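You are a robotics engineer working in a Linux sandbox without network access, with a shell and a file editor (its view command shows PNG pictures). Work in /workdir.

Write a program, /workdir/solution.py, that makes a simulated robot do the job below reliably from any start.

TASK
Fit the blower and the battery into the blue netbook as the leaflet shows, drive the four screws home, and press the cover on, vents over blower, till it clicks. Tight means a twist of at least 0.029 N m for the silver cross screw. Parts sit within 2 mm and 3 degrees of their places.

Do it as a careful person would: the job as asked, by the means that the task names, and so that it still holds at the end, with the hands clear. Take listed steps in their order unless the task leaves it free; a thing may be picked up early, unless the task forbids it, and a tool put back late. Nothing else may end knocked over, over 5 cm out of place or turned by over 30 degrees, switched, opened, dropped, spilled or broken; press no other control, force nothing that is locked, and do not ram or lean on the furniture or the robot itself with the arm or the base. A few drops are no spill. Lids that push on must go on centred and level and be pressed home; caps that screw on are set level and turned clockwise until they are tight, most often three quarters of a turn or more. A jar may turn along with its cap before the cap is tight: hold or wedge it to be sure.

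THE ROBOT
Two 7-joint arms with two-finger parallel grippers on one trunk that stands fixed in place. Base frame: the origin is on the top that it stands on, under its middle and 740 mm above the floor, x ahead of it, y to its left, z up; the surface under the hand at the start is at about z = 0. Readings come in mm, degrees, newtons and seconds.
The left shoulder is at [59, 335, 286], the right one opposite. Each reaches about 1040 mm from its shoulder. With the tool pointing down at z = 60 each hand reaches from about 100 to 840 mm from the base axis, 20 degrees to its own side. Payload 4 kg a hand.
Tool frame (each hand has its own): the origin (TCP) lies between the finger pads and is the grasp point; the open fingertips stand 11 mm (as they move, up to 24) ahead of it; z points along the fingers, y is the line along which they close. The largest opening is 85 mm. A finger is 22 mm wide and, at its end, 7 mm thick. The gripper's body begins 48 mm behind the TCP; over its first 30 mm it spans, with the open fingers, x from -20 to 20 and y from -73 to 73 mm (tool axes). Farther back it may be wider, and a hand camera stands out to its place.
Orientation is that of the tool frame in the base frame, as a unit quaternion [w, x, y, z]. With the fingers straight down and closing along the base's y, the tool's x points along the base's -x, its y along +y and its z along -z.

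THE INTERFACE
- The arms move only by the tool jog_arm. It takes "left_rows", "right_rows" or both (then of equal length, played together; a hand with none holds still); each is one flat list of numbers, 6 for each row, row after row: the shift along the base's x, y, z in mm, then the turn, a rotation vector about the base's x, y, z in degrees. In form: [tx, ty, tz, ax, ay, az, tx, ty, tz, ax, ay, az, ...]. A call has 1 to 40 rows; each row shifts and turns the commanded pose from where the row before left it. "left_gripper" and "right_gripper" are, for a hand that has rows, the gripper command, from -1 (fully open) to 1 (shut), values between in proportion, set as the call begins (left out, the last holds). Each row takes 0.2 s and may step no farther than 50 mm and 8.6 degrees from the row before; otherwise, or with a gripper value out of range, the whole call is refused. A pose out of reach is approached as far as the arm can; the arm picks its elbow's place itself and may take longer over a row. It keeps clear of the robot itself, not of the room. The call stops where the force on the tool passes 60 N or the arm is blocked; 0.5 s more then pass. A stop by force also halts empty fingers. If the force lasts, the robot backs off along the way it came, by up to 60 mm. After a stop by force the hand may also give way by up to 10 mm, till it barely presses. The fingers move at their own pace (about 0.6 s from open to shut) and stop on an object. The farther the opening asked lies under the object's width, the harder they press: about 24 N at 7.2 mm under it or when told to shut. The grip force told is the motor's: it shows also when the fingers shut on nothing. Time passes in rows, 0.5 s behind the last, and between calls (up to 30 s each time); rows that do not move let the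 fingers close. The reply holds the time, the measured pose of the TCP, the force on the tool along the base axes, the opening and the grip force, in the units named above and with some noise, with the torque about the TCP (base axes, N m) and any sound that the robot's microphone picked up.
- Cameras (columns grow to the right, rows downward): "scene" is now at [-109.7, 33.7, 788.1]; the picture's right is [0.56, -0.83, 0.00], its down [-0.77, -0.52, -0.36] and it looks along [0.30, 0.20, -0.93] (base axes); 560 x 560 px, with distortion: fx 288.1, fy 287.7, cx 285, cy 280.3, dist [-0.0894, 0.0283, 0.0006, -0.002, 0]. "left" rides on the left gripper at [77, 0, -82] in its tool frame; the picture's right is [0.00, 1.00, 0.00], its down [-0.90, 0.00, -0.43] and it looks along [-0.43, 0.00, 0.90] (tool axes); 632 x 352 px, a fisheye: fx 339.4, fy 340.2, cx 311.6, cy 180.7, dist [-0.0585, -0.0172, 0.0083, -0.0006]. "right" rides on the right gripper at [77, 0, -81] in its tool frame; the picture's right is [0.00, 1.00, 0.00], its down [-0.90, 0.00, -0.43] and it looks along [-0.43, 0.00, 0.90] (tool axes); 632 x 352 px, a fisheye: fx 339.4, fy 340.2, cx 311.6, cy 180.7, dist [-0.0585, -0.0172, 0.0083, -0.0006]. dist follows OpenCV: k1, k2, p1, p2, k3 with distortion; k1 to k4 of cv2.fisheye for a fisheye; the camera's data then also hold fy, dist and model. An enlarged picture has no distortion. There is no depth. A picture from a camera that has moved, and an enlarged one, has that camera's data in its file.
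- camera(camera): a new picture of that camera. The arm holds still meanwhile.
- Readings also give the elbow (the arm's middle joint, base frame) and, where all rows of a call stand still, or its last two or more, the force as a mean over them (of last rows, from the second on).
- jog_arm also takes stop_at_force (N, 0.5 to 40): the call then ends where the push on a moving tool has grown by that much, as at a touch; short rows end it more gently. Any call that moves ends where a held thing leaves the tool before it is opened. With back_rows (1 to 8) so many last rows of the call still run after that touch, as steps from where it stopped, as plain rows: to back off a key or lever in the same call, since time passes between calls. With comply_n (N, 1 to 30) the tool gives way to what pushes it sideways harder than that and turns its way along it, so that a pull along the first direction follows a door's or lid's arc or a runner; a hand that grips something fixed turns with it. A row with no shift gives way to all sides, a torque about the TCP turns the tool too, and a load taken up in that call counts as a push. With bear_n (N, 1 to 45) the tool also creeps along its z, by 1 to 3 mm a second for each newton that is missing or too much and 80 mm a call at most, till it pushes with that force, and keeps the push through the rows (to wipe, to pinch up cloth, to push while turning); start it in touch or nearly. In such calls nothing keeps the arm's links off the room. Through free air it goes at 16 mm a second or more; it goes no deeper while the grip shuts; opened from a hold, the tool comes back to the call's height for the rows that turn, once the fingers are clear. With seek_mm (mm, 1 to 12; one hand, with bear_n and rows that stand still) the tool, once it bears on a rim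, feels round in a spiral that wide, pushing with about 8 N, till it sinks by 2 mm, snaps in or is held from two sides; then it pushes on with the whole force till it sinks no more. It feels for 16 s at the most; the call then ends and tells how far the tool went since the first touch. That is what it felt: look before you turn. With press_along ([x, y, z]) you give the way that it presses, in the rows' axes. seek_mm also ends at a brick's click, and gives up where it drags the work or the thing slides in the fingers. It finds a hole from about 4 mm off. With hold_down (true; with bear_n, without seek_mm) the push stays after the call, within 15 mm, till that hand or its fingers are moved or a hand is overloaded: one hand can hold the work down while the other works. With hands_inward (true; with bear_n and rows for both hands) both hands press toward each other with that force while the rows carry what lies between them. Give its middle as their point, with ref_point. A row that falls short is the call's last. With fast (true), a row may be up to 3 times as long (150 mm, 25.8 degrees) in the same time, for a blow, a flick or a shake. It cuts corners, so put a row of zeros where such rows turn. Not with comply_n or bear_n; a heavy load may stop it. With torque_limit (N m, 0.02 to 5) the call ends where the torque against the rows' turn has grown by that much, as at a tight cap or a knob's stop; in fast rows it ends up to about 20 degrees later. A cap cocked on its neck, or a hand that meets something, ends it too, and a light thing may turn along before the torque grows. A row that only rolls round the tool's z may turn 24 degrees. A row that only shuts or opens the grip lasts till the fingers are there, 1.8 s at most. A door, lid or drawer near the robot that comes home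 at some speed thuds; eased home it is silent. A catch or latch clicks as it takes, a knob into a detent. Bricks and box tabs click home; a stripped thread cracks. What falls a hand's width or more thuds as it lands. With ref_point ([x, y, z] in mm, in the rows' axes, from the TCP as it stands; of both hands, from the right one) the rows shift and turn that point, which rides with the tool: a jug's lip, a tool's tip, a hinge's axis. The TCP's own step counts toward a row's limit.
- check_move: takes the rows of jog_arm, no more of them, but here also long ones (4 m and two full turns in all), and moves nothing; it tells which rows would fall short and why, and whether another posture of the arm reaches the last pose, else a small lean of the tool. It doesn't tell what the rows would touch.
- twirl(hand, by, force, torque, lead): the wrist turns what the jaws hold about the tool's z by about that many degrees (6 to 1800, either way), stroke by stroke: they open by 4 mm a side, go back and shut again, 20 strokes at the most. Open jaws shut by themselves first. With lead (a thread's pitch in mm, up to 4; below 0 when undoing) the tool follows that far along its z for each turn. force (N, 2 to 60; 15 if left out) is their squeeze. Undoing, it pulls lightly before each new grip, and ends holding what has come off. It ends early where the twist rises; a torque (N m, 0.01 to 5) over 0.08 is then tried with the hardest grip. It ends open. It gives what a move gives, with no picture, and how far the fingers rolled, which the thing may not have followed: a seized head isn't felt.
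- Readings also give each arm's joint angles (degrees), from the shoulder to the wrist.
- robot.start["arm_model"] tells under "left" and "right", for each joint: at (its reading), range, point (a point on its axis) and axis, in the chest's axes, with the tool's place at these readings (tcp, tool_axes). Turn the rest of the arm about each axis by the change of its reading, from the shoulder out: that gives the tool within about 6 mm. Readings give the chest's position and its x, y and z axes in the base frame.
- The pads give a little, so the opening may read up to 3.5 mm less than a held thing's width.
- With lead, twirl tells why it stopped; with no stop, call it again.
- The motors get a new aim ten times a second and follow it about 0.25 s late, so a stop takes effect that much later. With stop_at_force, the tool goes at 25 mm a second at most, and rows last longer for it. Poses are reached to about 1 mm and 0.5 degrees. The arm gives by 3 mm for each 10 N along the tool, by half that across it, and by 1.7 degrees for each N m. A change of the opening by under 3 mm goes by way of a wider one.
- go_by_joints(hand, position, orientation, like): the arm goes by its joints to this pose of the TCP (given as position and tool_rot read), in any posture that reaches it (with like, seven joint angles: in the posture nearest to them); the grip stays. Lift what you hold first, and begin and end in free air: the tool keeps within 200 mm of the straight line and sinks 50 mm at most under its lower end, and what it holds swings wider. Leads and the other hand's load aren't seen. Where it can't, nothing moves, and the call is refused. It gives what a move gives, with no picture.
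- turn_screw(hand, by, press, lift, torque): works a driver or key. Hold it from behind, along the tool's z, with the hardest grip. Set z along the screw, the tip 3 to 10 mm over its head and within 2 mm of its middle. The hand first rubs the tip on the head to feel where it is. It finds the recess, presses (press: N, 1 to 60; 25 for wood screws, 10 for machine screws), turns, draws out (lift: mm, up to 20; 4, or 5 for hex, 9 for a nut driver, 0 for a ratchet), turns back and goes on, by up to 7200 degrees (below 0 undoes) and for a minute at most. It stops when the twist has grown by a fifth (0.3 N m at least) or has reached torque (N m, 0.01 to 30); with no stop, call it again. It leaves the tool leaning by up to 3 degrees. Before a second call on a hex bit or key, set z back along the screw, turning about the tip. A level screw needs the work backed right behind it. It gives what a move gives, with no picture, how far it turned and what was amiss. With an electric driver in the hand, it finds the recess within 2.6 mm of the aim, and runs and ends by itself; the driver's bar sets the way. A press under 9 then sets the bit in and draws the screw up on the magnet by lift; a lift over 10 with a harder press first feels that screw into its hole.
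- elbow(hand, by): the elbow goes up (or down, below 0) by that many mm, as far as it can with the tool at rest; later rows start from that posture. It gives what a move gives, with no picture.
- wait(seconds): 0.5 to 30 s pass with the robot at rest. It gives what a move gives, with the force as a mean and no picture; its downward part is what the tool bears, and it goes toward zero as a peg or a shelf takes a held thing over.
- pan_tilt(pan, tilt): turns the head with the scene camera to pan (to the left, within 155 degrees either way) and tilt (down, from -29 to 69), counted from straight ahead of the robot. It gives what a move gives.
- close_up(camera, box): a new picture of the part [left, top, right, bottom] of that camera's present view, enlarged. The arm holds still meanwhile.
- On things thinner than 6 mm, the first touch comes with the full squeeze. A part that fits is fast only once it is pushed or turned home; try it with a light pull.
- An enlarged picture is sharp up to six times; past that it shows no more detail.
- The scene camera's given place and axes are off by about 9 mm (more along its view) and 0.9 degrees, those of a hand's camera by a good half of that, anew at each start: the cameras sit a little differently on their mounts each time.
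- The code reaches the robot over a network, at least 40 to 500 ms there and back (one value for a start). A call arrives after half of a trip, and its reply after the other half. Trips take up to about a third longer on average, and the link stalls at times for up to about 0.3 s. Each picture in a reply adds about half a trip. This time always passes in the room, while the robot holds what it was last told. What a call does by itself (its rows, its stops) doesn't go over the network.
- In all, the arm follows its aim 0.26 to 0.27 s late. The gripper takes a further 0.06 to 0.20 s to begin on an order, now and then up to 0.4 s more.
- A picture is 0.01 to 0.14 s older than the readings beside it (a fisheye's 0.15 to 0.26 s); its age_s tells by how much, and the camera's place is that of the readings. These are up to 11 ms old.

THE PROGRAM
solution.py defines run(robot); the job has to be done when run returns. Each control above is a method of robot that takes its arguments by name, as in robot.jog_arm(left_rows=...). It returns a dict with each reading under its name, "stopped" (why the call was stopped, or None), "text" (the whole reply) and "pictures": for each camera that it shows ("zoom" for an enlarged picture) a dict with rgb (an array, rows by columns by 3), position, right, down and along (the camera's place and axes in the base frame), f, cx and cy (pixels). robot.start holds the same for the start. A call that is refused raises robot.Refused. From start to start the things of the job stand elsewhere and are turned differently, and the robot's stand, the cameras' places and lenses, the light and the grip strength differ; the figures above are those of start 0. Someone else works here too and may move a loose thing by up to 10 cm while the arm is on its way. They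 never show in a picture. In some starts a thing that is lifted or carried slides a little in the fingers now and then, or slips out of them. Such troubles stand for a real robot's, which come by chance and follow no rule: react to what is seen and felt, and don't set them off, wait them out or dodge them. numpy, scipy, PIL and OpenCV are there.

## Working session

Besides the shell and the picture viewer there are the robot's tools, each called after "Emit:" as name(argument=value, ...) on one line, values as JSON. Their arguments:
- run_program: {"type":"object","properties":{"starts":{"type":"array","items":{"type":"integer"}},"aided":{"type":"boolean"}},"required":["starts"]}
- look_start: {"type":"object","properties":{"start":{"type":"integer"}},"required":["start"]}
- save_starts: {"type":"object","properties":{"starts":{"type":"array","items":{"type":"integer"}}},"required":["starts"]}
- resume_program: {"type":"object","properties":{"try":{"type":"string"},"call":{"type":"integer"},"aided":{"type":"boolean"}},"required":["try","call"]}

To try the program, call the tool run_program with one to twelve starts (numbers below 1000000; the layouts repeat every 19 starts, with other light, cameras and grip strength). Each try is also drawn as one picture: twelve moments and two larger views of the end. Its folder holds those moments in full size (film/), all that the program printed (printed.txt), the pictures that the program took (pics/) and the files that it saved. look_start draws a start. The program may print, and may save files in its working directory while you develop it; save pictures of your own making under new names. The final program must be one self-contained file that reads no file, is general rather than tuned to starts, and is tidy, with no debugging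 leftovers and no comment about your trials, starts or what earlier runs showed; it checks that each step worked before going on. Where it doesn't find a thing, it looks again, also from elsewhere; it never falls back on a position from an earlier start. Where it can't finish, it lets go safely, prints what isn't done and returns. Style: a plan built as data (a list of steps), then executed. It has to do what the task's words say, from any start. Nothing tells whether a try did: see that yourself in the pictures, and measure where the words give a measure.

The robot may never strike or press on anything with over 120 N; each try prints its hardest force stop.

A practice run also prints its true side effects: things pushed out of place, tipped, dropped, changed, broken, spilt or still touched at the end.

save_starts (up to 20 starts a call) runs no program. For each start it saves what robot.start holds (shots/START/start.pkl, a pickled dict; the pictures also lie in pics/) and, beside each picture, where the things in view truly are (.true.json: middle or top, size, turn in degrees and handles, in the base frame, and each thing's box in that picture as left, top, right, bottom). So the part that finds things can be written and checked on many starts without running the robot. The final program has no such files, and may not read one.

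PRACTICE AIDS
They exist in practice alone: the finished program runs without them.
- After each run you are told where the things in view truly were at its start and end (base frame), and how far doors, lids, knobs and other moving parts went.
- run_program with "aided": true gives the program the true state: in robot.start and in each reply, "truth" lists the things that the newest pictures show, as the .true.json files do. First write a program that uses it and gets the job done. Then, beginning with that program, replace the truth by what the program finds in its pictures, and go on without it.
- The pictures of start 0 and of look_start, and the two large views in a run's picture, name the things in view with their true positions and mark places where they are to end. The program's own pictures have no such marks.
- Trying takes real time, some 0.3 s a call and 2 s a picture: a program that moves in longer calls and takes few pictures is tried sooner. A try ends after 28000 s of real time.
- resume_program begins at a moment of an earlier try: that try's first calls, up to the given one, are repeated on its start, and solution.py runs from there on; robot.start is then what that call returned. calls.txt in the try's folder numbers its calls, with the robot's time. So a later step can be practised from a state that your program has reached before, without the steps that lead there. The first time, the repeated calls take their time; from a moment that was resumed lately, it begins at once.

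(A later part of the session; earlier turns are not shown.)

```bash
cd /workdir; ls; wc -l src/*.py; ls runs | tail -30; cat dev/hooks.py; cat dev/r.py; cat build.sh
```

```text
__pycache__
build.sh
dev
mont.py
pics
runs
shots
solution.py
src
start0
tools_show.py
    92 src/a_geometry.py
   178 src/b_models.py
   247 src/c_vision.py
   236 src/d_finding.py
   117 src/e_arms.py
   349 src/f_motion.py
   136 src/g_things.py
   366 src/h_bench.py
   350 src/i_handling.py
   361 src/j_fitting.py
    56 src/k_plan.py
  2488 total
038_start110
038_start111
038_start116
038_start118
038_start3
039_start116
040_start116
041_start116
042_start105
043_start105
044_start104
044_start105
044_start106
044_start108
044_start110
044_start111
044_start116
044_start118
045_start101
045_start102
045_start103
045_start104
045_start107
045_start109
045_start110
045_start111
045_start115
045_start116
045_start118
045_start119

# ======== development hooks ========
import pickle as _pk, time as _time, traceback as _tb, os as _os, sys as _sys
LOG=[]; TAG=['']; TRUTH=[None]; CALLS=[]; WALL={}; FIT=[None]
_T0=_time.time()
_look=Camera.look
def _logged(self,point,radius,at_load=False):
    v=_look(self,point,radius,at_load)
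    if v is not None:
        d=dict(rgb=cv2.imencode('.png',v.rgb.astype(np.uint8))[1].tobytes(),f=v.f,centre=v.centre,carrier=v.carrier,aim=v.aim,mount=v.mount.copy(),
               clear=cv2.imencode('.png',v.clear)[1].tobytes(),cam=self.name,t=self.link.now['t'],point=np.array(point,float),radius=radius,
               tag=TAG[0]+':'+'<'.join(_sys._getframe(i).f_code.co_name for i in (2,3,4)),truth=TRUTH[0],call=len(CALLS))
        if self.name!='scene':
            d.update(tool=self.pose,opening=self.opening)
            if FIT[0] and FIT[0].held: d['held']=(FIT[0].held.thing.name,FIT[0].held.grip)
        LOG.append(d); v.index=len(LOG)-1
    return v
Camera.look=_logged
_call=Link.call; _SEEN={}
def _called(self,control,**a):
    t=_time.time()
    try: r=_call(self,control,**a)
    except Stuck as e:
        say('   !! REFUSED',control,str(e)[-70:],*([a['hand'],'from',np.round(self.now[a['hand']+'_joint angles']).tolist(),'to',np.round(a['like']).tolist(),np.round(a['position']).tolist()] if control=='go_by_joints' else [])); raise
    w=WALL.setdefault(control,[0,0]); w[0]+=1; w[1]+=_time.time()-t
    if r.get('truth'):
        TRUTH[0]=r['truth']
        for t in r['truth']:
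            seen=_SEEN.setdefault(t['name'],[]); c=np.array(t['centre'])
            if not any(length(c-o)<3 and abs(t.get('tilt',0)-tl)<8 for o,tl in seen):
                if len(CALLS)>45 and not (FIT[0].held and FIT[0].held.thing.name.split()[0] in t['name'] and length(FIT[0].held_pose[:2,3]-c[:2])<25): say('   TRUE',t['name'],t['centre'],t['yaw'],t.get('tilt'),'(first)' if not seen else '')
                seen.append((c,t.get('tilt',0)))
    CALLS.append((control,{k:np.array(v) if isinstance(v,np.ndarray) else v for k,v in a.items()},{k:v for k,v in r.items() if k not in('pictures','truth','arm_model')},TAG[0]))
    for l in r['text'].splitlines():
        if any(k in l for k in('heard','leant','left the tool','blocked')): say('   !!',control,l[:150])
    return r
Link.call=_called
_OUT=open('trace.txt','w',buffering=1)
def say(*a): print(f'[{len(CALLS)} p{len(LOG)} t{CALLS and FIT[0].link.now["t"] or 0:.0f}]',*a,file=_OUT)
def show(T): return np.round(np.r_[T[:3,3],yaw_of(T),tilt_of(T)],1).tolist()
def brief(x):
    if isinstance(x,Fit): return f'Fit({show(x.pose)} {x.score:.2f} {x.shown:.2f})'
    if isinstance(x,Sighting): return f'Head({show(x.pose)[:3]} {x.ring:.2f} {x.cross:.2f})'
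    if isinstance(x,Grasp): return f'Grasp({x.hand.side} {show(x.hold@inverse(DOWN))} {x.posture.round().tolist()} {x.score:.0f})'
    if isinstance(x,Driving): return f'Driving({brief(x.stance)} {x.stroke})'
    if isinstance(x,Stance) and x.posture is None: return 'Stance(None)'
    if isinstance(x,Stance): return f'Stance({show(x.pose@inverse(DOWN))} {None if x.posture is None else x.posture.round().tolist()} {x.score:.0f})'
    if isinstance(x,(Thing,)): return x.name
    if isinstance(x,Shape): return str(shape_name(x))
    if isinstance(x,Hand): return x.side
    if isinstance(x,View): return f'p{x.index}'
    if isinstance(x,Model): return [k for k,v in globals().items() if v is x][0]
    if isinstance(x,np.ndarray): return str(show(x)) if x.shape==(4,4) else str(np.round(x,1).tolist())
    if isinstance(x,(list,tuple)): return '['+' '.join(brief(y) for y in x[:6])+']'
    if isinstance(x,(float,np.floating)): return f'{x:.2f}'
    return str(x)
_depth=[0]
def watch(owner,name,args=9,inner=False):
    f=owner[name] if isinstance(owner,dict) else getattr(owner,name)
    def g(*a,**k):
        quiet=_depth[0]>0; _depth[0]+=not inner
        try: r=f(*a,**k)
        finally: _depth[0]-=not inner
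        b=a if isinstance(owner,dict) else a[1:]
        if not quiet: say(' ',name,*[brief(x) for x in b[:args]],'->',brief(r))
        return r
    if isinstance(owner,dict): owner[name]=g
    else: setattr(owner,name,g)
for _n,_k in (('search',2),('fit_lying',2),('measure',2),('screw_heads',0),('specks',0),('fallen_driver',0)): watch(globals(),_n,_k)
for _n,_k in (('best_grasp',1),('driving',2),('free_place',1),('screws_in',3)): watch(Fitter,_n,_k)
for _n,_k in (('feel',2),('take',1),('hold',2),('sits',1),('lower_fingers',2),('make_way',1)): watch(Fitter,_n,_k,True)
_jog=Hand.jog
def _jogged(self,rows,**o):
    r=_jog(self,rows,**o)
    if 'bear_n' in o or self.side+'_gripper' in o or (o.get('stop_at_force')==4 and r['stopped']):
        h=FIT[0].held
        say('  jog',{k:v for k,v in o.items() if k!='ref_point'},show(FIT[0].held_pose if h else self.pose),'j3,7',self.posture[[2,6]].round().tolist(),'open',self.opening,r[self.side+'_contact_force'],r[self.side+'_torque'],(r['stopped'] or '')[:60])
    return r
Hand.jog=_jogged
_cmd=Hand.command
def _cmded(self,control,**a):
    r=_cmd(self,control,**a)
    if control=='turn_screw':
        h=FIT[0].held; say('  turn',a['by'],'->',r.get('turned'),r['stopped'],show(FIT[0].held_pose),self.posture.round().tolist(),'open',self.opening)
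    return r
Hand.command=_cmded

SHAPES={k:v for k,v in list(globals().items()) if isinstance(v,Shape)}
def shape_name(x): return next((k for k,v in SHAPES.items() if v is x),None)
def snapshot(f):
    return dict(call=len(CALLS),start={k:v for k,v in _START[0].items() if k!='truth'},room={k:[tuple(b) if isinstance(b,Box) else dict(taken=np.packbits(b.taken),tall=np.packbits(b.tall),shape=b.taken.shape) for b in v] for k,v in f.room.items()},
        mounts={k:c.mount.copy() for k,c in {**f.hands,'scene':f.head}.items()},cal={k:h.calibrated for k,h in f.hands.items()},
        things={t.name:(t.pose,t.seat,t.home,shape_name(t.shape)) for t in f.things+f.screws},hand=f.hand and f.hand.side,
        held=f.held and (f.held.thing.name,f.held.grip,len(f.hand.load)),leads=[(l.__name__,p) for l,p in f.leads],heard=f.link.heard,
        plain=_pk.loads(_pk.dumps({k:v for k,v in f.__dict__.items() if isinstance(v,(bool,int,float,set,str)) or k in('heights','no_screws','misses')})))
_START=[None]
def _unbox(b):
    if not isinstance(b,dict): return Box(*b)
    t=Terrain.__new__(Terrain); un=lambda a:np.unpackbits(a)[:np.prod(b['shape'])].reshape(b['shape'])>0
    t.chart=Chart([],Terrain.LOW,Terrain.HIGH,0,Terrain.SCALE); t.tall=un(b['tall']); t.mark(un(b['taken'])); return t
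def restore(robot,S,now=None):
    now=now or robot.start; robot.start=S['start']; f=_Fitter(robot); f.link.now=now
    f.room.clear(); f.room.update({k.replace('foot',"screwdriver's foot") if k=='foot' else k:[_unbox(b) for b in v] for k,v in S['room'].items()})
    for k,c in {**f.hands,'scene':f.head}.items(): c.mount[:]=S['mounts'][k]
    for k,h in f.hands.items(): h.calibrated=S['cal'][k]
    by={t.name:t for t in f.things}; by['foot']=f.foot
    for n,v in S['things'].items():
        if n not in by: by[n]=Thing(n,SCREW_STANDS); f.screws.append(by[n])
        t=by[n]; t.pose,t.seat=v[:2]
        if len(v)>2: t.home=v[2]; t.shape=SHAPES.get(v[3],t.shape)
    for n,p in S.get('screws',()): t=Thing(n,SCREW_STANDS); t.pose=p; f.screws.append(t)
    f.numbers=itertools.count(50); f.hand=f.hands.get(S['hand']); f.__dict__.update(S['plain'])
    if 'leads' not in S: f.heights={}; f.looked=True; del f.__dict__['clicked']
    f.leads=[(getattr(f,n),p) for n,p in S.get('leads',())]; f.link.heard=S.get('heard','')
    if S['held']:
        f.hold(by[S['held'][0]],S['held'][1])
        if len(S['held'])>2 and not S['held'][2]: f.hand.load=NO_LOAD
    return f
STATES={}
_make_plan=make_plan; _run=run; _Fitter=Fitter
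RESUME=None; SKIP=(); LIMIT=999
class Halt(BaseException): pass
def make_plan(f):
    FIT[0]=f
    def wrap(step):
        def action():
            n=len(STATES)
            if n>=LIMIT: raise Halt()
            TAG[0]=str(n); STATES[n]=snapshot(f); say('STEP',n,step.words,'| screws',[(shape_name(s.shape)[6:8],*show(s.pose)[:3]) for s in f.screws],{k:round(float(v),1) for k,v in f.heights.items()})
            try: return step.action()
            except Exception as e:
                say('TROUBLE' if isinstance(e,Trouble) else 'CRASH',repr(e),'at',' < '.join(x.name for x in _tb.extract_tb(e.__traceback__)[::-1] if x.name not in('g','action')))
                if not isinstance(e,Trouble): say(_tb.format_exc())
                raise
        return step._replace(action=action)
    return [wrap(s) for s in _make_plan(f) if not any(w in s.words for w in SKIP)]
def run(robot):
    global Fitter
    TRUTH[0]=robot.start.get('truth'); _START[0]=robot.start
    if RESUME:
        S=_pk.load(open(f'/workdir/runs/{RESUME[0]}/states.pkl','rb'))[RESUME[1]]; _START[0]=S['start']; f=restore(robot,S); Fitter=lambda robot: f
    try: _run(robot)
    except Halt: say('HALT')
    except Exception as e:
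        say('CRASH',_tb.format_exc()); print('CRASH',repr(e)[:100])
    finally:
        say('END wall',round(_time.time()-_T0),'cpu',round(_time.process_time()),{k:(n,round(t)) for k,(n,t) in WALL.items()})
        _pk.dump((LOG,CALLS),open('log.pkl','wb')); _pk.dump(STATES,open('states.pkl','wb'))
def _run(robot):
    f=Fitter(robot); FIT[0]=f; TAG[0]='x'
    rng=np.random.default_rng(int(abs(robot.start['right_position'][0]*10+robot.start['left_position'][1]*1000)))
    f.look_round()
    try: f.fit_part(f.battery)
    except Trouble as e: say('TROUBLE',e); f.recover()
    def truths(word): return [t for t in TRUTH[0] if t['name']==word]
    seen=[]
    def drop(thing,place,height,word):
        h=f.hand; f.carry(place); f.hold_at(flat(z=height)@place@frame(turn=(*rng.normal(size=2)*4,0)),2)
        at=f.held_pose; h.fingers(h.opening+12); f.held=None; h.lift(40)
        if thing in f.screws: f.screws.remove(thing)
        h.face(at[:3,3]*(1,1,0),380); h.look(at[:3,3]*(1,1,0),260)
        T=[t for t in truths(word) if all(length(np.subtract(t['centre'][:2],s))>3 for s in seen+[s.pose[:2,3] for s in f.screws])]
        if not T: say('DROP',word,'not seen'); return
        t=min(T,key=lambda t:length(t['centre'][:2]-at[:2,3])); c=np.array(t['centre']); seen.append(c[:2])
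        say('DROP',word,'from',show(at),'netbook uv',apply(inverse(f.netbook.pose),at[:3,3]).round()[:2],'->',apply(inverse(f.netbook.pose),c).round(),'moved',round(length(c[:2]-at[:2,3])),'tilt',t['tilt'])
        TAG[0]='drop'
        if thing is f.driver:
            h.face(c,170); h.look(c,90); h.face(c,260,30); h.look(c,90)
        else:
            h.face(c,170); h.look(c,21); p=c+(*rng.uniform(-30,30,2),0); h.face(p,170); h.look(p,45)
        TAG[0]='x'
    for k in range(4):
        try:
            if k<2: place=f.netbook.pose@flat(rng.uniform(-110,110),rng.uniform(-65,0),19)
            else: place=f.netbook.pose@flat(rng.uniform(-100,100),-140 if k==2 else -100,0); place=f.free_place(f.screws[0],lambda p:True) if f.screws else place
            f.pick_screw(place); drop(f.held.thing,place,(25,50,25,70)[k],'silver cross screw')
        except Exception as e: say('TROUBLE',repr(e)); f.held=None; f.hand.fingers(30); f.recover()
    try:
        f.take_driver(1)
        place=f.netbook.pose@flat(rng.uniform(-110,110),rng.uniform(-65,0),19) if rng.random()<0.6 else flat(*f.foot.pose[:2,3],0)@flat(-60,30)
        drop(f.driver,place,rng.uniform(25,60),'green cross screwdriver')
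    except Exception as e: say('TROUBLE',repr(e))
#!/bin/sh
cd /workdir; cat src/[a-y]_*.py "$@" > solution.py; python3 -m py_compile solution.py
```

```bash
cd /workdir; cat src/k_plan.py src/j_fitting.py
```

```text
# ---------------------------------------------------------------- the plan

# The first step that isn't done is always the next one, so a mishap leads back to the steps that mend it.
Step = namedtuple("Step", "words done action tries")


def make_plan(fitter):
    def fitted(part):
        return lambda: part.seat is not None

    holes = range(len(HOLES))
    return [
        Step("raise the hand clear and empty it", lambda: not fitter.trouble, fitter.recover, 60),
        Step("look at the table", lambda: fitter.looked, fitter.look_round, 3),
        Step("pick up the fallen screwdriver", lambda: not fitter.driver.shape.fallen, fitter.retrieve_driver, 10),
        Step("look for a missing screw", fitter.leads_followed, fitter.follow_leads, 30),
        Step("stand stray screws on the table", lambda: not fitter.strays(), fitter.stand_stray, 30),
        Step("bring the netbook within reach", lambda: fitter.reachable, fitter.make_reachable, 3),
        Step("fit the blower", fitted(fitter.blower), partial(fitter.fit_part, fitter.blower), 10),
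        Step("fit the battery", fitted(fitter.battery), partial(fitter.fit_part, fitter.battery), 10),
        Step("find the screws", lambda: fitter.screws or len(fitter.heights) == len(holes), fitter.plan_search, 3),
        *[Step(f"stand a screw in hole {index + 1}", partial(contains, fitter.heights, index),
               partial(fitter.set_screw, index), 12) for index in holes],
        *[Step(f"drive the screw in hole {index + 1} home", partial(contains, fitter.tight, index),
               partial(fitter.drive_screw, index), 8) for index in holes],
        Step("put the screwdriver back", lambda: fitter.driver_stowed, fitter.stow_driver, 5),
        Step("lay the cover on", fitted(fitter.cover), fitter.lay_cover, 8),
        Step("press the cover till it clicks", fitter.clicked, fitter.press_cover, 3),
        Step("take the hands away", fitter.parked, fitter.park, 4)]


def execute(plan, fitter):
    """Work till every step is done or one has used up its tries. Gives what has last gone wrong in that case."""
    runs, last = Counter(), "a step had no effect"
    while step := next((step for step in plan if not step.done()), None):
        runs[step.words] += 1
        if runs[step.words] > step.tries:
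            return last
        try:
            step.action()
        except Exception as trouble:
            fitter.trouble = last = f"{step.words}: {trouble}"
    return None


def run(robot):
    fitter = Fitter(robot)
    plan = make_plan(fitter)
    trouble = execute(plan, fitter)
    if trouble is None:
        print("All steps are done.")
        return
    fitter.give_up()
    print(f"Stopped ({trouble}). Not done: " + "; ".join(step.words for step in plan if not step.done()) + ".")


# ---------------------------------------------------------------- the steps of the job

PRESS, TWIST = 6, 0.07
Driving = namedtuple("Driving", "stance stroke score")


class Fitter(Handler):
    """Does the steps. `tight` are the holes whose screws are home; `trouble` is what has last gone wrong."""

    def __init__(self, robot):
        super().__init__(robot)
        self.tight, self.trouble, self.reachable = set(), None, False

    # -- making room

    def in_reach(self, shift):
        """Could the hands fit the battery and drive all screws with ease, were the netbook so much farther away?"""
        battery, netbook, hands = self.battery, self.netbook.pose @ flat(0, shift), self.hands.values()
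        return (any(self.placing(hand, battery, battery.shape, holds.poses[0], holds.width, netbook @ SEATS["battery"]).score > 20
                    for hand in hands for holds in battery.shape.holds if not holds.spare)
                and all(any(self.driving(hand, netbook @ flat(*hole, HEAD_HOME), inverse(DRIVER_HOLD)).score > -7 for hand in hands)
                        for hole in HOLES))

    def make_reachable(self):
        """Draw a netbook that lies too close to a shoulder a little way off, with the fingertips inside its far wall."""
        shift = next(filter(self.in_reach, (0, 20, 25)), 30)
        if shift:
            self.locate(self.netbook)
            self.poke([self.netbook.pose @ hold((8, 80, 17.5), yaw, 0, 0) for yaw in (0, 180)], self.netbook, 25)
            if self.hand.touch(25, 4, step=3):
                raise Trouble("the fingers don't get into the netbook")
        self.reachable = True
        if shift:
            away = np.r_[self.netbook.pose[:3, 1], 0, 0, 0]
            self.hand.jog([away * (shift + 4) / 20] * 20, stop_at_force=30)
            self.hand.jog([-2 * away] * 2)
            self.hand.lift(30)
            self.note(self.netbook, self.netbook.pose @ flat(0, shift))
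            self.locate(self.netbook)

    def poke(self, tools, thing, rise):
        """Bring a hand's shut fingers `rise` over the best of these tool poses on the thing."""
        stances = {hand: hand.stance(tools, 0, 15 * (hand is not self.hand), touching=self.near(thing, thing.pose), rise=rise)
                   for hand in self.hands.values()}
        hand = max(stances, key=lambda hand: stances[hand].score)
        if stances[hand].posture is None:
            raise OutOfReach(f"the {thing.name} is out of reach")
        self.use(hand)
        hand.fingers(0)
        hand.approach(stances[hand], rise)
        hand.settle(flat(z=rise) @ stances[hand].pose, 1)

    def strays(self):
        """The loose screws that have fallen over or are not on the table; the highest first."""
        return sorted((screw for screw in self.screws if screw.shape.fallen or screw.pose[2, 3] > 3),
                      key=lambda screw: -screw.pose[2, 3])

    def stand_stray(self):
        """Stand a stray screw on the table."""
        screw, hole = self.strays()[0], self.hole(1, SCREW_SET)
        self.locate_screw(screw)
        if screw not in self.strays():
            return
        if not self.best_grasp(screw, None, shifting=True) and not self.best_grasp(screw, None):
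            return self.make_way(screw)
        places = list(itertools.islice(filter(lambda place: self.best_grasp(screw, hole, were=(SCREW_STANDS, place)),
                                              self.free_places(screw, turns=(0,))), 4))
        if not places:
            raise OutOfReach("there is no free place for a screw")
        place = next((place for place in places if self.best_grasp(screw, place)), places[0])
        self.pick(screw, place)
        self.set_down(place)

    def make_way(self, screw):
        """Take away what keeps the fingers from a screw: first the screws that stand in the battery, then the part."""
        part = min((self.blower, self.battery, self.cover), key=lambda part: part.body.distance(screw.pose[:3, 3]))
        if part.body.distance(screw.pose[:3, 3]) > 25 or part is self.battery and min(self.heights.values(), default=99) < HEAD_SET:
            self.dismiss(screw)
        elif part is self.battery and self.heights:
            index, _ = self.heights.popitem()
            self.move_aside(self.note_screw(SCREW_STANDS, self.hole(index, SCREW_SET)), self.hole(index, SCREW_SET))
        else:
            self.move_aside(part, self.netbook.pose @ SEATS[part.name])

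    # -- the parts

    def bring(self, part):
        """Hold the part over its place, with both it and the netbook measured. Gives the place."""
        seat = SEATS[part.name]
        self.pick(part, self.netbook.pose @ seat)
        for _ in range(3):
            self.carry(self.netbook.pose @ seat)
            view = self.check_grip()
            if part is self.cover or self.track_netbook(view):
                return self.netbook.pose @ seat
            self.locate(self.netbook)
        raise Trouble(f"the netbook doesn't show under the {part.name}")

    def press(self, force):
        self.hand.jog([[0] * 6] * 5, bear_n=force, press_along=[0, 0, -1])
        self.hand.nudge(self.hand.pose)

    def sits(self, part):
        """Measure whether the part is in its place, and note it."""
        part.seat = None
        view = self.locate(part)
        if part is not self.cover and not self.track_netbook(view):
            self.locate(self.netbook)
        seat = inverse(self.netbook.pose) @ part.pose
        error = inverse(SEATS[part.name]) @ seat
        slack = 4 if part is self.cover and self.clicked() else 1
        if length(error[:2, 3]) < 1.5 * slack and error[2, 3] < 1.3 * slack and length(turn_of(error)) < 2 * slack:
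            self.note(part, part.pose, seat)
        return part.seat is not None

    def check_seated(self, part):
        if not self.sits(part):
            raise Trouble(f"the {part.name} doesn't sit in its place")

    def fit_part(self, part):
        """Put the blower or the battery into its bay."""
        if not self.ease_in(self.bring(part), 10, 3, 1.5, 0.7):
            raise Trouble(f"the {part.name} doesn't go into its bay")
        self.press(8)
        self.release()
        self.check_seated(part)

    # -- setting screws

    def set_screw(self, index):
        """Stand the nearest loose screw in a hole."""
        screw = min(self.screws, key=lambda screw: apart(screw.pose, self.hole(index, 0)))
        self.pick(screw, self.hole(index, SCREW_SET))
        hand = self.hand
        self.carry(self.hole(index, SCREW_SET))
        if not self.track_netbook(hand.look(apply(hand.pose, (0, 0, 40)), 110)):
            self.locate(self.netbook)
            self.carry(self.hole(index, SCREW_SET))
        beside = flat(*3.7 * hand.pose[:2, 1]) @ self.hole(index, TAB_TOP)
        self.shift_held((0, 0, -self.feel(beside, 6, 2, below=5)))
        hand.lift(2)
        head = apply(self.held_pose, (0, 0, SCREW.level))
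        seen = screw_heads([hand.look(head, 14, at_load=True)], head, 4, self.held_pose[2, 3])
        if seen and seen[0].ring > 0.6:
            self.shift_held((seen[0].pose - self.held_pose)[:3, 3])
        if not self.ease_in(self.hole(index, SCREW_SET), 5.2, 2, 1.5, 0.8):
            raise Trouble("the screw doesn't find its hole")
        self.release()
        self.forget(screw)
        self.heights[index] = HEAD_SET
        self.check_hole(index)

    def check_hole(self, index):
        """See that a screw stands in this hole."""
        for last_try in (False, True):
            head = self.hole(index, self.heights[index])
            self.face(head[:3, 3], 170, 12 * last_try)
            seen = screw_heads([self.hand.look(head[:3, 3], 17)], head[:3, 3], 5, head[2, 3] - SCREW.level)
            if seen and seen[0].ring > 0.55 and seen[0].cross > 0.15 and apart(seen[0].pose, head) < 1.5 + last_try:
                return
            if not last_try:
                self.locate(self.netbook)
        del self.heights[index]
        self.suspect(head)
        raise Trouble("the screw doesn't stand in its hole")

    # -- driving screws

    def retrieve_driver(self):
        self.pick(self.driver, flat(*self.foot.pose[:2, 3], DRIVER_REST))
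        self.stow_driver()

    def driving(self, hand, tip, grip):
        """The stance at the start of each stroke, and its length. The driver leans a little where the arm needs that."""
        best = Driving(None, 0, UNFIT / 2)
        for cost, lean, stroke in sorted((4 * lean + 12 * (stroke < 180), lean, stroke)
                                         for lean in range(0, 9, 2) for stroke in (180, 90)):
            if best.score > 28 - cost:
                break
            options = itertools.product(range(0, 360, 30 if lean else 360), range(0, 360, 15))
            stance = hand.stance([tip @ flat(yaw=way) @ frame(turn=(lean, 0, 0)) @ flat(yaw=yaw) @ inverse(grip)
                                  for way, yaw in options], FLATS, cost, rise=20, stroke=stroke, spindle=grip)
            best = max(best, Driving(stance, stroke, stance.score), key=lambda driving: driving.score)
        return best

    def driver_askew(self):
        """Has the driver slid or swung so far in the fingers that it needs a new grip?"""
        grip = DRIVER_HOLD @ self.held.grip
        return tilt_of(grip) > 6 or abs(grip[2, 3]) > 9

    def take_driver(self, index):
        """Have the driver, well gripped, in a hand that can drive this screw."""
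        home, tip = flat(*self.foot.pose[:2, 3], DRIVER_REST), self.hole(index, HEAD_HOME)
        scores = {hand: self.driving(hand, tip, inverse(DRIVER_HOLD)).score + 12 * bool(len(hand.load))
                  for hand in self.hands.values() if self.best_grasp(self.driver, home, hands=[hand], were=(DRIVER_STANDS, home))}
        hand = max(scores, key=scores.get, default=None)
        if hand is None or scores[hand] < UNFIT / 4:
            raise OutOfReach("no hand can reach both the screwdriver and the screw")
        if self.held and (hand is not self.hand or self.driver_askew()
                          or self.driving(hand, tip, self.held.grip).stance is None):
            self.stow_driver()
        if not self.held:
            self.pick(self.driver, home, hands=[hand])

    def gauge_driver(self, index, axis):
        """Find the driver's tip: by a touch on the netbook's floor, and by a picture."""
        hand = self.hand
        floor = flat(*apply(self.netbook.pose, (0.78 * HOLES[index][0], -5, FLOOR))) @ axis
        hand.lift(max(12, 44 - self.held_pose[2, 3]))
        self.hold_at(flat(z=34) @ floor, 2)
        self.check_driver()
        hand.touch(24, 2, step=2)
        hand.lift(3)
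        self.shift_held((0, 0, -self.feel(floor, self.held_pose[2, 3] - FLOOR, 2, below=8)))
        hand.lift(32)
        if not self.check_driver():
            raise Trouble("the screwdriver doesn't show in the fingers")

    def aim_at_screw(self, head):
        """From one picture: how the driver sits in the fingers, and where the screw's head is now.

        None if the driver has slid.
        """
        before, view = self.held_pose, self.check_driver(3)
        if view is None or apart(before, self.held_pose) > 2.5:
            return None
        seen = screw_heads([view], head, 4, head[2] - SCREW.level)
        if not seen or seen[0].ring < 0.55:
            raise Trouble("the screw is not under the screwdriver")
        return np.r_[seen[0].pose[:2, 3], head[2]]

    def drive_screw(self, index):
        """Turn the screw in, stroke by stroke, till it is down and has stopped two strokes by its twist.

        When a stroke ends at a height that doesn't fit, the driver may have slid and is gauged anew.
        """
        if not self.held:
            self.check_hole(index)
        self.take_driver(index)
        hand = self.hand
        for _ in range(2):
            stance, stroke, _ = self.driving(hand, self.hole(index, HEAD_HOME), self.held.grip)
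            if stance is None:
                raise Trouble("the screw can't be reached as the screwdriver is held")
            hand.approach(stance, 22)
            if self.track_netbook(hand.look(apply(hand.pose, (0, 0, 70)), 110)):
                break
            self.locate(self.netbook)
        axis = frame(turn=turn_of(stance.pose @ self.held.grip))
        head, stops, gauged = self.hole(index, self.heights[index])[:3, 3], 0, False
        for _ in range(4500 // stroke):
            fresh = not gauged
            if fresh:
                self.gauge_driver(index, axis)
            if self.driver_askew():
                raise Trouble("the screwdriver has slid in the fingers")
            hover = flat(*head) @ axis @ flat(z=13) @ inverse(self.held.grip)
            if abs(hand.posture[2]) > 30:
                hand.approach(Stance(hover, stance.posture, 0), 15)
            hand.settle(hover, 3)
            aim = self.aim_at_screw(head)
            gauged = aim is not None
            if gauged:
                head = aim
                top, tight = self.stroke(flat(*head) @ axis, stroke)
                gauged = -1.2 < top - head[2] < 0.9
                if gauged or fresh:
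                    self.heights[index] = head[2] = np.clip(top, HEAD_HOME, HEAD_SET)
                stops = stops + 1 if tight and gauged and top < HEAD_HOME + 1.2 else 0
            if stops == 2:
                self.tight.add(index)
                return hand.lift(12)
            hand.roll((yaw_of(inverse(self.held_pose) @ axis) + 90) % 360 - 90, self.held_pose)
        raise Trouble("the screw doesn't get tight")

    def stroke(self, head, angle):
        """Set the bit on the head, turn it and lift it. Gives the head's height, and whether the twist rose."""
        hand = self.hand
        hand.settle(head @ flat(z=2.5) @ inverse(self.held.grip), 1)
        reply = hand.roll(-angle, self.held_pose, [[0] * 6] * 3, bear_n=PRESS, torque_limit=TWIST, comply_n=2)
        top = self.held_pose[2, 3] + RECESS
        if top < HEAD_HOME + 1.2 or reply["stopped"]:
            self.draw_out()
        hand.nudge(flat(*(max(top, head[2, 3]) + 13 - self.held_pose[2, 3]) * head[:3, 2]) @ hand.pose)
        return top, "torque" in (reply["stopped"] or "")

    def draw_out(self):
        """Take the twist off the bit and lift it out of the head, so that the netbook doesn't come along."""
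        up = [*self.held_pose[:3, 2], 0, 0, 0]
        for back in (2, 2, -2, 4):
            self.hand.roll(back, self.held_pose, [up])
            if not self.hand.jog([up] * 7, stop_at_force=4)["stopped"]:
                return

    # -- the cover

    def clicked(self):
        """Has the cover been heard to snap on, and not to pop off since?"""
        return self.link.heard.rfind("snap") > self.link.heard.rfind("pop")

    def take_cover_off(self):
        self.move_aside(self.cover, self.netbook.pose @ SEATS["cover"])

    def lay_cover(self):
        """Lay the cover on the netbook and press it down while it is held."""
        if self.netbook.body.distance(self.cover.shape.balls(self.cover.pose)[:, :3] * (1, 1, 0.3)).min() < 0:
            if self.sits(self.cover):
                return
            self.take_cover_off()
        self.check_seated(self.blower)
        self.link.heard = ""
        if not self.ease_in(self.bring(self.cover), 12, 3, 3.5, 1) and not self.clicked():
            raise Trouble("the cover doesn't go down")
        for force in (8, 14, 22):
            if not self.clicked():
                self.press(force)
        self.release()
        self.check_seated(self.cover)

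    def press_cover(self):
        """Press the middle of a cover that hasn't clicked yet. If that doesn't help, take it off again."""
        self.poke([self.cover.pose @ hold((0, 0, 6), yaw, lean, 0) for yaw in range(0, 360, 30) for lean in (0, 10)], self.cover, 15)
        self.hand.touch(22, 4)
        for force in (20, 30, 40):
            if not self.clicked():
                self.press(force)
        self.hand.lift(30)
        if not self.clicked():
            self.take_cover_off()

    # -- when a step has gone wrong

    def recover(self):
        """Take stock of what the hand holds, raise it clear and empty it."""
        had_driver = self.holds(self.driver)
        if self.held and not len(self.hand.load):
            self.note_slip()
        if self.holds(self.cover) and self.clicked():
            self.release()
        if self.hand and self.hand.pose[2, 3] < 160:
            with contextlib.suppress(Stuck):
                if not self.held:
                    self.hand.fingers(min(self.hand.opening + 9, 85))
                self.hand.lift(35)
        if self.held:
            self.put_away()
        elif had_driver and self.driver_stowed:
            self.check_foot()
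        self.trouble = None

    def give_up(self):
        """Put down what is held, if need be just anywhere, and take the hands away."""
        with contextlib.suppress(Trouble):
            self.recover()
        with contextlib.suppress(Trouble):
            if self.held and len(self.hand.load):
                self.set_down(self.free_place(self.held.thing, lambda place: self.stance_for(place).score > -20))
        with contextlib.suppress(Trouble):
            self.park()
```

```bash
cd /workdir; cat src/h_bench.py
```

```text
# ---------------------------------------------------------------- knowing where things are

WORK_LOW, WORK_HIGH = (-60, -620), (540, 950)
TILE = 65


class Bench:
    """The robot at its table, and what it knows of the things there.

    `screws` are the loose ones; `heights` has the head's height for each hole with a screw in it.
    `leads` are searches, each with its place, that may turn up a missing screw.
    """

    def __init__(self, robot):
        self.link, self.hands = Link(robot), {}
        self.room = {"table": [box(flat(), (-2000, 2000), (-2000, 2000), (-100, 0))], "trunk": TRUNK}
        for side in ("right", "left"):
            self.hands[side] = Hand(self.link, side, self.hands, self.room)
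        self.head = Head(self.link, "scene", self.hands)
        self.things = things_of_the_job()
        self.netbook, self.blower, self.battery, self.cover, self.foot, self.driver = self.things
        self.screws, self.heights, self.leads, self.no_screws, self.numbers = [], {}, [], [], itertools.count(1)
        self.overview, self.viewpoints = [], itertools.cycle([(0, 0), (30, 20), (-30, -15)])
        self.hand, self.looked = None, False
        self.driver_stowed, self.driver_yaw = True, 0.0

    def note(self, thing, pose, seat=None):
        """Remember where a thing is. `seat` is its pose in the netbook, once it is fitted there."""
        if thing is self.netbook:
            pose = flat(*pose[:2, 3], 0, yaw_of(pose))
        if thing.name in self.room and apart(thing.pose, pose) > 20:
            self.vacate(thing)
        thing.pose, thing.seat = pose, seat
        self.room[thing.name] = thing.shape.blocks(pose)
        if thing is self.foot and self.driver_stowed:
            self.note(self.driver, flat(*pose[:2, 3], DRIVER_REST, self.driver_yaw))
        if thing is self.netbook:
            for part in self.things:
                if part.seat is not None:
                    self.note(part, pose @ part.seat, part.seat)

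    def vacate(self, thing):
        """The thing has left its place. The stand that it may have lain on is still there."""
        if thing.base and thing.home is None:
            self.terrain.add(thing.body.corners())
        del self.room[thing.name]

    @property
    def terrain(self):
        return self.room["clutter"][0]

    def resting_things(self):
        return [thing for thing in self.things + self.screws if thing.name in self.room]

    def known_boxes(self):
        """Boxes round the things that are known, without the screws but with the netbook's mat."""
        return [box(self.netbook.pose, *MAT_SPANS)] + [
            block for thing in self.things for block in self.room.get(thing.name, ())]

    def relief(self, points, without=()):
        """The height of what lies at these places."""
        local = apply(inverse(self.netbook.pose), points)[..., :2]
        tops = MAT_SPANS[2][1] * np.all(np.abs(local) < (MAT_SPANS[0][1], MAT_SPANS[1][1]), -1)
        for thing in self.resting_things():
            if thing not in without:
                own = apply(inverse(thing.pose), points)
                tops = np.maximum(tops, thing.model.heights(own) + (points - own)[..., 2])
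        for index, hole in enumerate(HOLES):
            tops = np.where(length(local - hole) < 3, self.heights.get(index, SCREW_SET), tops)
        return tops

    def hole(self, index, height):
        """The middle of a standoff; once the battery is in, midway between that and the middle of its tab."""
        middle = apply(self.netbook.pose, (*HOLES[index], 0))
        if self.battery.seat is not None:
            middle = (middle + apply(self.battery.pose, (*TABS[index], 0))) / 2
        return flat(*middle[:2], height)

    # -- the two arms

    def park(self):
        """Both arms out of the way. One may have to wait for the other."""
        for hand in self.hands.values():
            with contextlib.suppress(Trouble):
                hand.park()
        for hand in self.hands.values():
            hand.park()

    def parked(self):
        return all(hand.parked for hand in self.hands.values())

    def other(self, hand):
        return next(other for other in self.hands.values() if other is not hand)

    def use(self, hand):
        """Let this hand work, with the other one parked."""
        if len(self.other(hand).load):
            raise OutOfReach("the hand that holds something can't get there")
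        self.other(hand).park()
        self.hand = hand
        if not hand.calibrated:
            self.calibrate(hand)

    def face(self, point, distance, slant=0):
        """Bring the working hand's camera to face the point, or else the other hand's."""
        try:
            self.use(self.hand)
            self.hand.face(point, distance, slant)
        except OutOfReach:
            self.use(self.other(self.hand))
            self.hand.face(point, distance, slant)

    def calibrate(self, hand):
        """Learn how the hand's camera sits on its mount, from views of the netbook with the wrist rolled."""
        for _ in range(3):
            views, way = [], -1 if hand.posture[6] < 0 else 1
            for distance, slant, roll in ((200, 20, 120), (290, 0, 40), (190, 25, -40), (230, -15, -120)):
                hand.face(self.netbook.middle, distance, slant, roll=way * roll)
                if not views:
                    self.spot(self.netbook, [hand.look(self.netbook.middle, 290)], 130)
                views.append(self.hide_parts(hand.look(self.netbook.middle, 190)))
            middle = self.netbook.middle[:2]
            fits = [search(NETBOOK, [view], middle - 30, middle + 30, 0) for view in views]
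            seen = [fit.pose if fit else self.netbook.pose for fit in fits]
            fit = measure(NETBOOK, views, self.netbook.pose, 6, (10, 10, 1, 0, 0, 5), mount=hand.mount, seen=seen)
            if fit.score > 0.7:
                hand.calibrated = True
                return self.note(self.netbook, fit.pose)
            hand.mount[:] = 0
        raise Trouble(f"the {hand.side} camera's pictures of the netbook don't agree")

    def calibrate_head(self):
        """Correct the head camera so that it sees the netbook where a hand has measured it."""
        views = [view for view in self.overview if view.mount is self.head.mount]
        seen = search(NETBOOK, views, self.netbook.middle[:2] - 40, self.netbook.middle[:2] + 40, 0)
        if seen:
            self.head.mount[:3] += (self.netbook.pose - seen.pose)[:3, 3] @ self.head.carrier[:3, :3]
            measure(NETBOOK, views, self.netbook.pose, 6, np.zeros(6), mount=self.head.mount)

    # -- seeing the whole table

    def survey(self):
        """Pictures of the whole table: from the head, and from each hand where its arm hides the table.

        Each survey is taken from a little elsewhere than the last.
        """
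        pan, slant = next(self.viewpoints)
        self.park()
        self.head.face(pan, 69)
        views = [self.head.look((330, y, 0), 400) for y in (0, -620, 620)]
        self.overview = balanced(views + [self.head.look((x, y, 0), 150) for y in range(-560, 841, 280) for x in (85, 365)])
        if "walls" not in self.room:
            self.room.update(surroundings(self.overview, []))
        left_wall = self.room["walls"][1].corners()[:, 1].min()
        for side, y in (("left", np.clip(left_wall - 330, 300, 620)), ("right", -460)):
            hand = self.hands[side]
            hand.face((170, y, 0), 450, slant, yaws=(-15, 0, 15, 165, 180, 195))
            self.overview += balanced(hand.look((130, y + dy, 0), radius) for dy, radius in ((0, 330), (-150, 160), (130, 160)))
            hand.park()

    def find_things(self):
        """Find the loose things and all obstacles in the survey's pictures."""
        for thing in self.things:
            if thing.seat is None and thing.shape is not DRIVER_STANDS and (thing.pose is None or thing.name in self.room):
                fit = self.seek(thing, self.overview, WORK_LOW, WORK_HIGH, thing.base)
                if fit and (thing.pose is None or apart(fit.pose, thing.pose) > 8):
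                    self.note(thing, flat(*fit.pose[:2, 3], thing.base, yaw_of(fit.pose)))
        self.room.update(surroundings(self.overview, self.known_boxes()))
        for view in self.overview:
            if any(hand.calibrated and view.mount is hand.mount for hand in self.hands.values()):
                self.terrain.carve(view)
        self.note_specks(self.overview, WORK_LOW, WORK_HIGH)

    def look_round(self):
        for hand in self.hands.values():
            with contextlib.suppress(Trouble):
                hand.lift(70)
        self.survey()
        fit = search(NETBOOK, self.overview, WORK_LOW, WORK_HIGH, 0)
        if fit is None:
            raise Trouble("the netbook is not in sight")
        self.note(self.netbook, fit.pose)
        self.use(self.hands["right"])
        self.calibrate_head()
        self.find_things()
        for thing in self.things:
            if thing.pose is None:
                self.locate(self.foot if thing is self.driver else thing)
        self.looked = True

    # -- seeing one thing

    def seek(self, thing, views, low, high, base):
        if thing is self.driver:
            return fallen_driver(views, low, high, self.relief(apply(thing.pose, rect(0, 50, -3, 3) @ np.eye(2, 3)), [thing]).max())
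        return search(thing.model, views, low, high, base)

    def spot(self, thing, views, margin):
        """Note the thing's pose if the views show it within `margin` of where it was, be it higher or lower."""
        middle, fits = thing.pose[:2, 3], []
        for base in [thing.pose[2, 3]] + [0, 10, 20] * (thing.name in SEATS):
            if not any(fit.score > 0.75 for fit in fits):
                fits += filter(None, [self.seek(thing, views, middle - margin, middle + margin, base)])
        if fits:
            self.note(thing, max(fits, key=lambda fit: fit.score).pose, thing.seat)
        return bool(fits)

    def hide_parts(self, view):
        """Mark where the view shows things that lie in the netbook."""
        for part in (self.blower, self.battery):
            if part.name in self.room and self.netbook.body.distance(part.pose[:3, 3]) < 0:
                view.hide(part.body.corners())
        return view

    def track_netbook(self, view):
        """Refine the netbook's pose from a picture of a part of it. False if it isn't where it was."""
        fit = measure(NETBOOK, [self.hide_parts(view)], self.netbook.pose, 2, (0.7, 0.7, 0, 0, 0, 0.2))
        if fit.score > 0.6:
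            self.note(self.netbook, fit.pose)
        return fit.score > 0.6

    def view_of(self, thing, margin, slant=0):
        """A picture from above of the thing and of `margin` round it."""
        radius = thing.model.radius + margin
        least, slant = (260, 20) if thing is self.foot else (170, slant)
        self.face(thing.middle, np.clip(2 * radius - 50, least, 430), slant)
        view = self.hand.look(thing.middle, radius)
        self.terrain.carve(view)
        return view

    def locate(self, thing):
        """Measure the thing from close by, looking farther afield if need be. Gives the picture."""
        for last_try in (False, False, False, True):
            if thing.pose is not None:
                before, view = thing.pose, self.view_of(thing, 25)
                if self.spot(thing, [view], 25):
                    if apart(before, thing.pose) < 20:
                        return view
                    continue
                margin = 240 if thing is self.driver else 130
                if self.spot(thing, [self.view_of(thing, margin)], margin):
                    continue
            if not last_try:
                self.survey()
                self.find_things()
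        raise Trouble(f"the {thing.name} is not in sight")

    def check_foot(self):
        """Measure the foot and see whether the screwdriver stands in it. Gives the picture."""
        view = self.locate(self.foot)
        neck = apply(self.foot.pose, corners((-3, 0, 3), (-3, 0, 3), range(31, 62, 2)))
        if is_handle(view.sample(neck[None])[0]).mean() < 0.05:
            self.lose_driver(self.foot.pose)
            raise Trouble("the screwdriver is not in its foot")
        return view

    def lose_driver(self, pose):
        self.driver.shape, self.driver_stowed = DRIVER_LIES, False
        self.note(self.driver, flat(*pose[:2, 3]))

    # -- seeing screws

    def note_screw(self, shape, pose):
        """The loose screw at this pose, be it known or new."""
        screw = next((screw for screw in self.screws if apart(screw.pose, pose) < 7), None)
        if screw is None:
            screw = Thing(f"screw {next(self.numbers)}", shape)
            self.screws.append(screw)
        screw.shape = shape
        self.note(screw, pose)
        return screw

    def forget(self, screw):
        self.screws.remove(screw)
        self.room.pop(screw.name, None)

    def dismiss(self, screw):
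        """What was taken for a screw is none, or is gone."""
        self.forget(screw)
        self.no_screws.append(screw.pose)

    def may_be_screw(self, pose):
        taken = self.no_screws + [self.hole(index, 0) for index in self.heights]
        return all(apart(pose, other) > 5 for other in taken)

    def note_specks(self, views, low, high):
        for own in by_camera(views):
            for pose in (flat(*spot) for spot in specks(own, low, high, self.known_boxes())):
                if self.may_be_screw(pose) and all(apart(pose, screw.pose) > 18 for screw in self.screws):
                    self.note_screw(SCREW_STANDS, pose)

    def resting(self, view, pose, level):
        """Where a screw rests that shows at this pose, with its top `level` over that."""
        pixel, bases = view.pixels(apply(pose, (0, 0, level))), np.arange(0, 30, 0.2)
        tops = np.array([view.ground(pixel, base + level) for base in bases])
        best = np.argmin(10 * np.abs(self.relief(tops, self.screws) - bases) + np.abs(bases - pose[2, 3]))
        return flat(*tops[best, :2], bases[best], yaw_of(pose))

    def screws_in(self, view, place, radius):
        """The shapes and poses of the loose screws that the view shows within `radius` of a place."""
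        heads = screw_heads([view], place, radius, place[2], 3 + radius // 4)
        seen = [(SCREW_LIES, pose) for pose in lying_screws(view, place, radius, place[2])]
        seen += [(SCREW_STANDS, head.pose) for head in heads if is_screw(head)]
        seen += [(SCREW_ON_ITS_HEAD, head_down_screw(view, head)) for head in heads]
        found = []
        for shape, pose in seen:
            if pose is not None:
                pose = self.resting(view, pose, shape.model.level)
                if self.may_be_screw(pose) and all(apart(pose, other) > 6 for _, other in found):
                    found.append((shape, pose))
        return found

    def locate_screw(self, screw):
        """Measure a screw from close by, however it rests. Gives the picture."""
        for slant in (0, 15, -10):
            before, view = screw.pose, self.view_of(screw, 18, slant)
            seen = self.screws_in(view, screw.pose[:3, 3], 16)
            if seen:
                screw.shape, pose = min(seen, key=lambda entry: apart(entry[1], screw.pose))
                self.note(screw, pose)
                if slant or abs(pose - before)[2, 3] < 4:
                    return view
        self.dismiss(screw)
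        self.suspect(screw.pose)
        raise Trouble("a screw is not where it was")

    def scan(self, x, y):
        """Look for screws on a stretch of bare table, from a slant, which shows their shanks."""
        self.face(np.array([x, y, 0]), 330, 30)
        views = balanced(self.hand.look((x + dx, y + dy, 0), 85) for dx, dy in corners((-65, 65), (-65, 65)))
        self.note_specks(views, (x - 150, y - 150), (x + 150, y + 150))

    def comb(self, x, y):
        """Look for screws from close by, whatever they lie on."""
        around = corners(*[np.arange(-30, 31, 10)] * 2, (0,)) + (x, y, 0)
        place = np.array([x, y, np.median(self.relief(around, self.screws))])
        self.face(place, 170)
        for shape, pose in self.screws_in(self.hand.look(place, 45), place, 42):
            self.note_screw(shape, pose)

    def suspect(self, pose):
        """A screw is missing, most likely near this pose."""
        middle, *tiles = sorted(corners(*[(-TILE, 0, TILE)] * 2) + pose[:2, 3], key=lambda tile: length(tile - pose[:2, 3]))
        self.leads = [(self.comb, middle), (self.scan, middle), *[(self.comb, tile) for tile in tiles], *self.leads]

    def plan_search(self):
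        """Leads for the whole table, for the netbook and for the surroundings of each other thing."""
        self.no_screws, middle = [], self.netbook.middle[:2]
        shift = np.random.default_rng(next(self.numbers)).uniform(-20, 20, 2)
        stretches = sorted(corners((90, 330), middle[1] + np.arange(-700, 300, 240)) + shift,
                           key=lambda spot: length(spot - (100, middle[1] - 280)))
        tiles = [apply(self.netbook.pose, corners(np.arange(-2.5, 3) * TILE, np.arange(-1.5, 2) * TILE, (0,))),
                 *[apply(thing.pose, corners(*[(-TILE / 2, TILE / 2)] * 2, (0,))) for thing in (self.foot, self.cover)],
                 apply(self.battery.home, corners(np.arange(-1.5, 2) * TILE, (-TILE / 2, TILE / 2), (0,)))]
        self.leads = [(self.scan, spot) for spot in stretches] + [(self.comb, tile[:2] + shift) for tile in np.vstack(tiles)]

    def leads_followed(self):
        return not self.leads or len(self.screws) + len(self.heights) >= len(HOLES)

    def follow_leads(self):
        while not self.leads_followed():
            look, (x, y) = self.leads.pop(0)
            with contextlib.suppress(OutOfReach):
                look(x, y)
```

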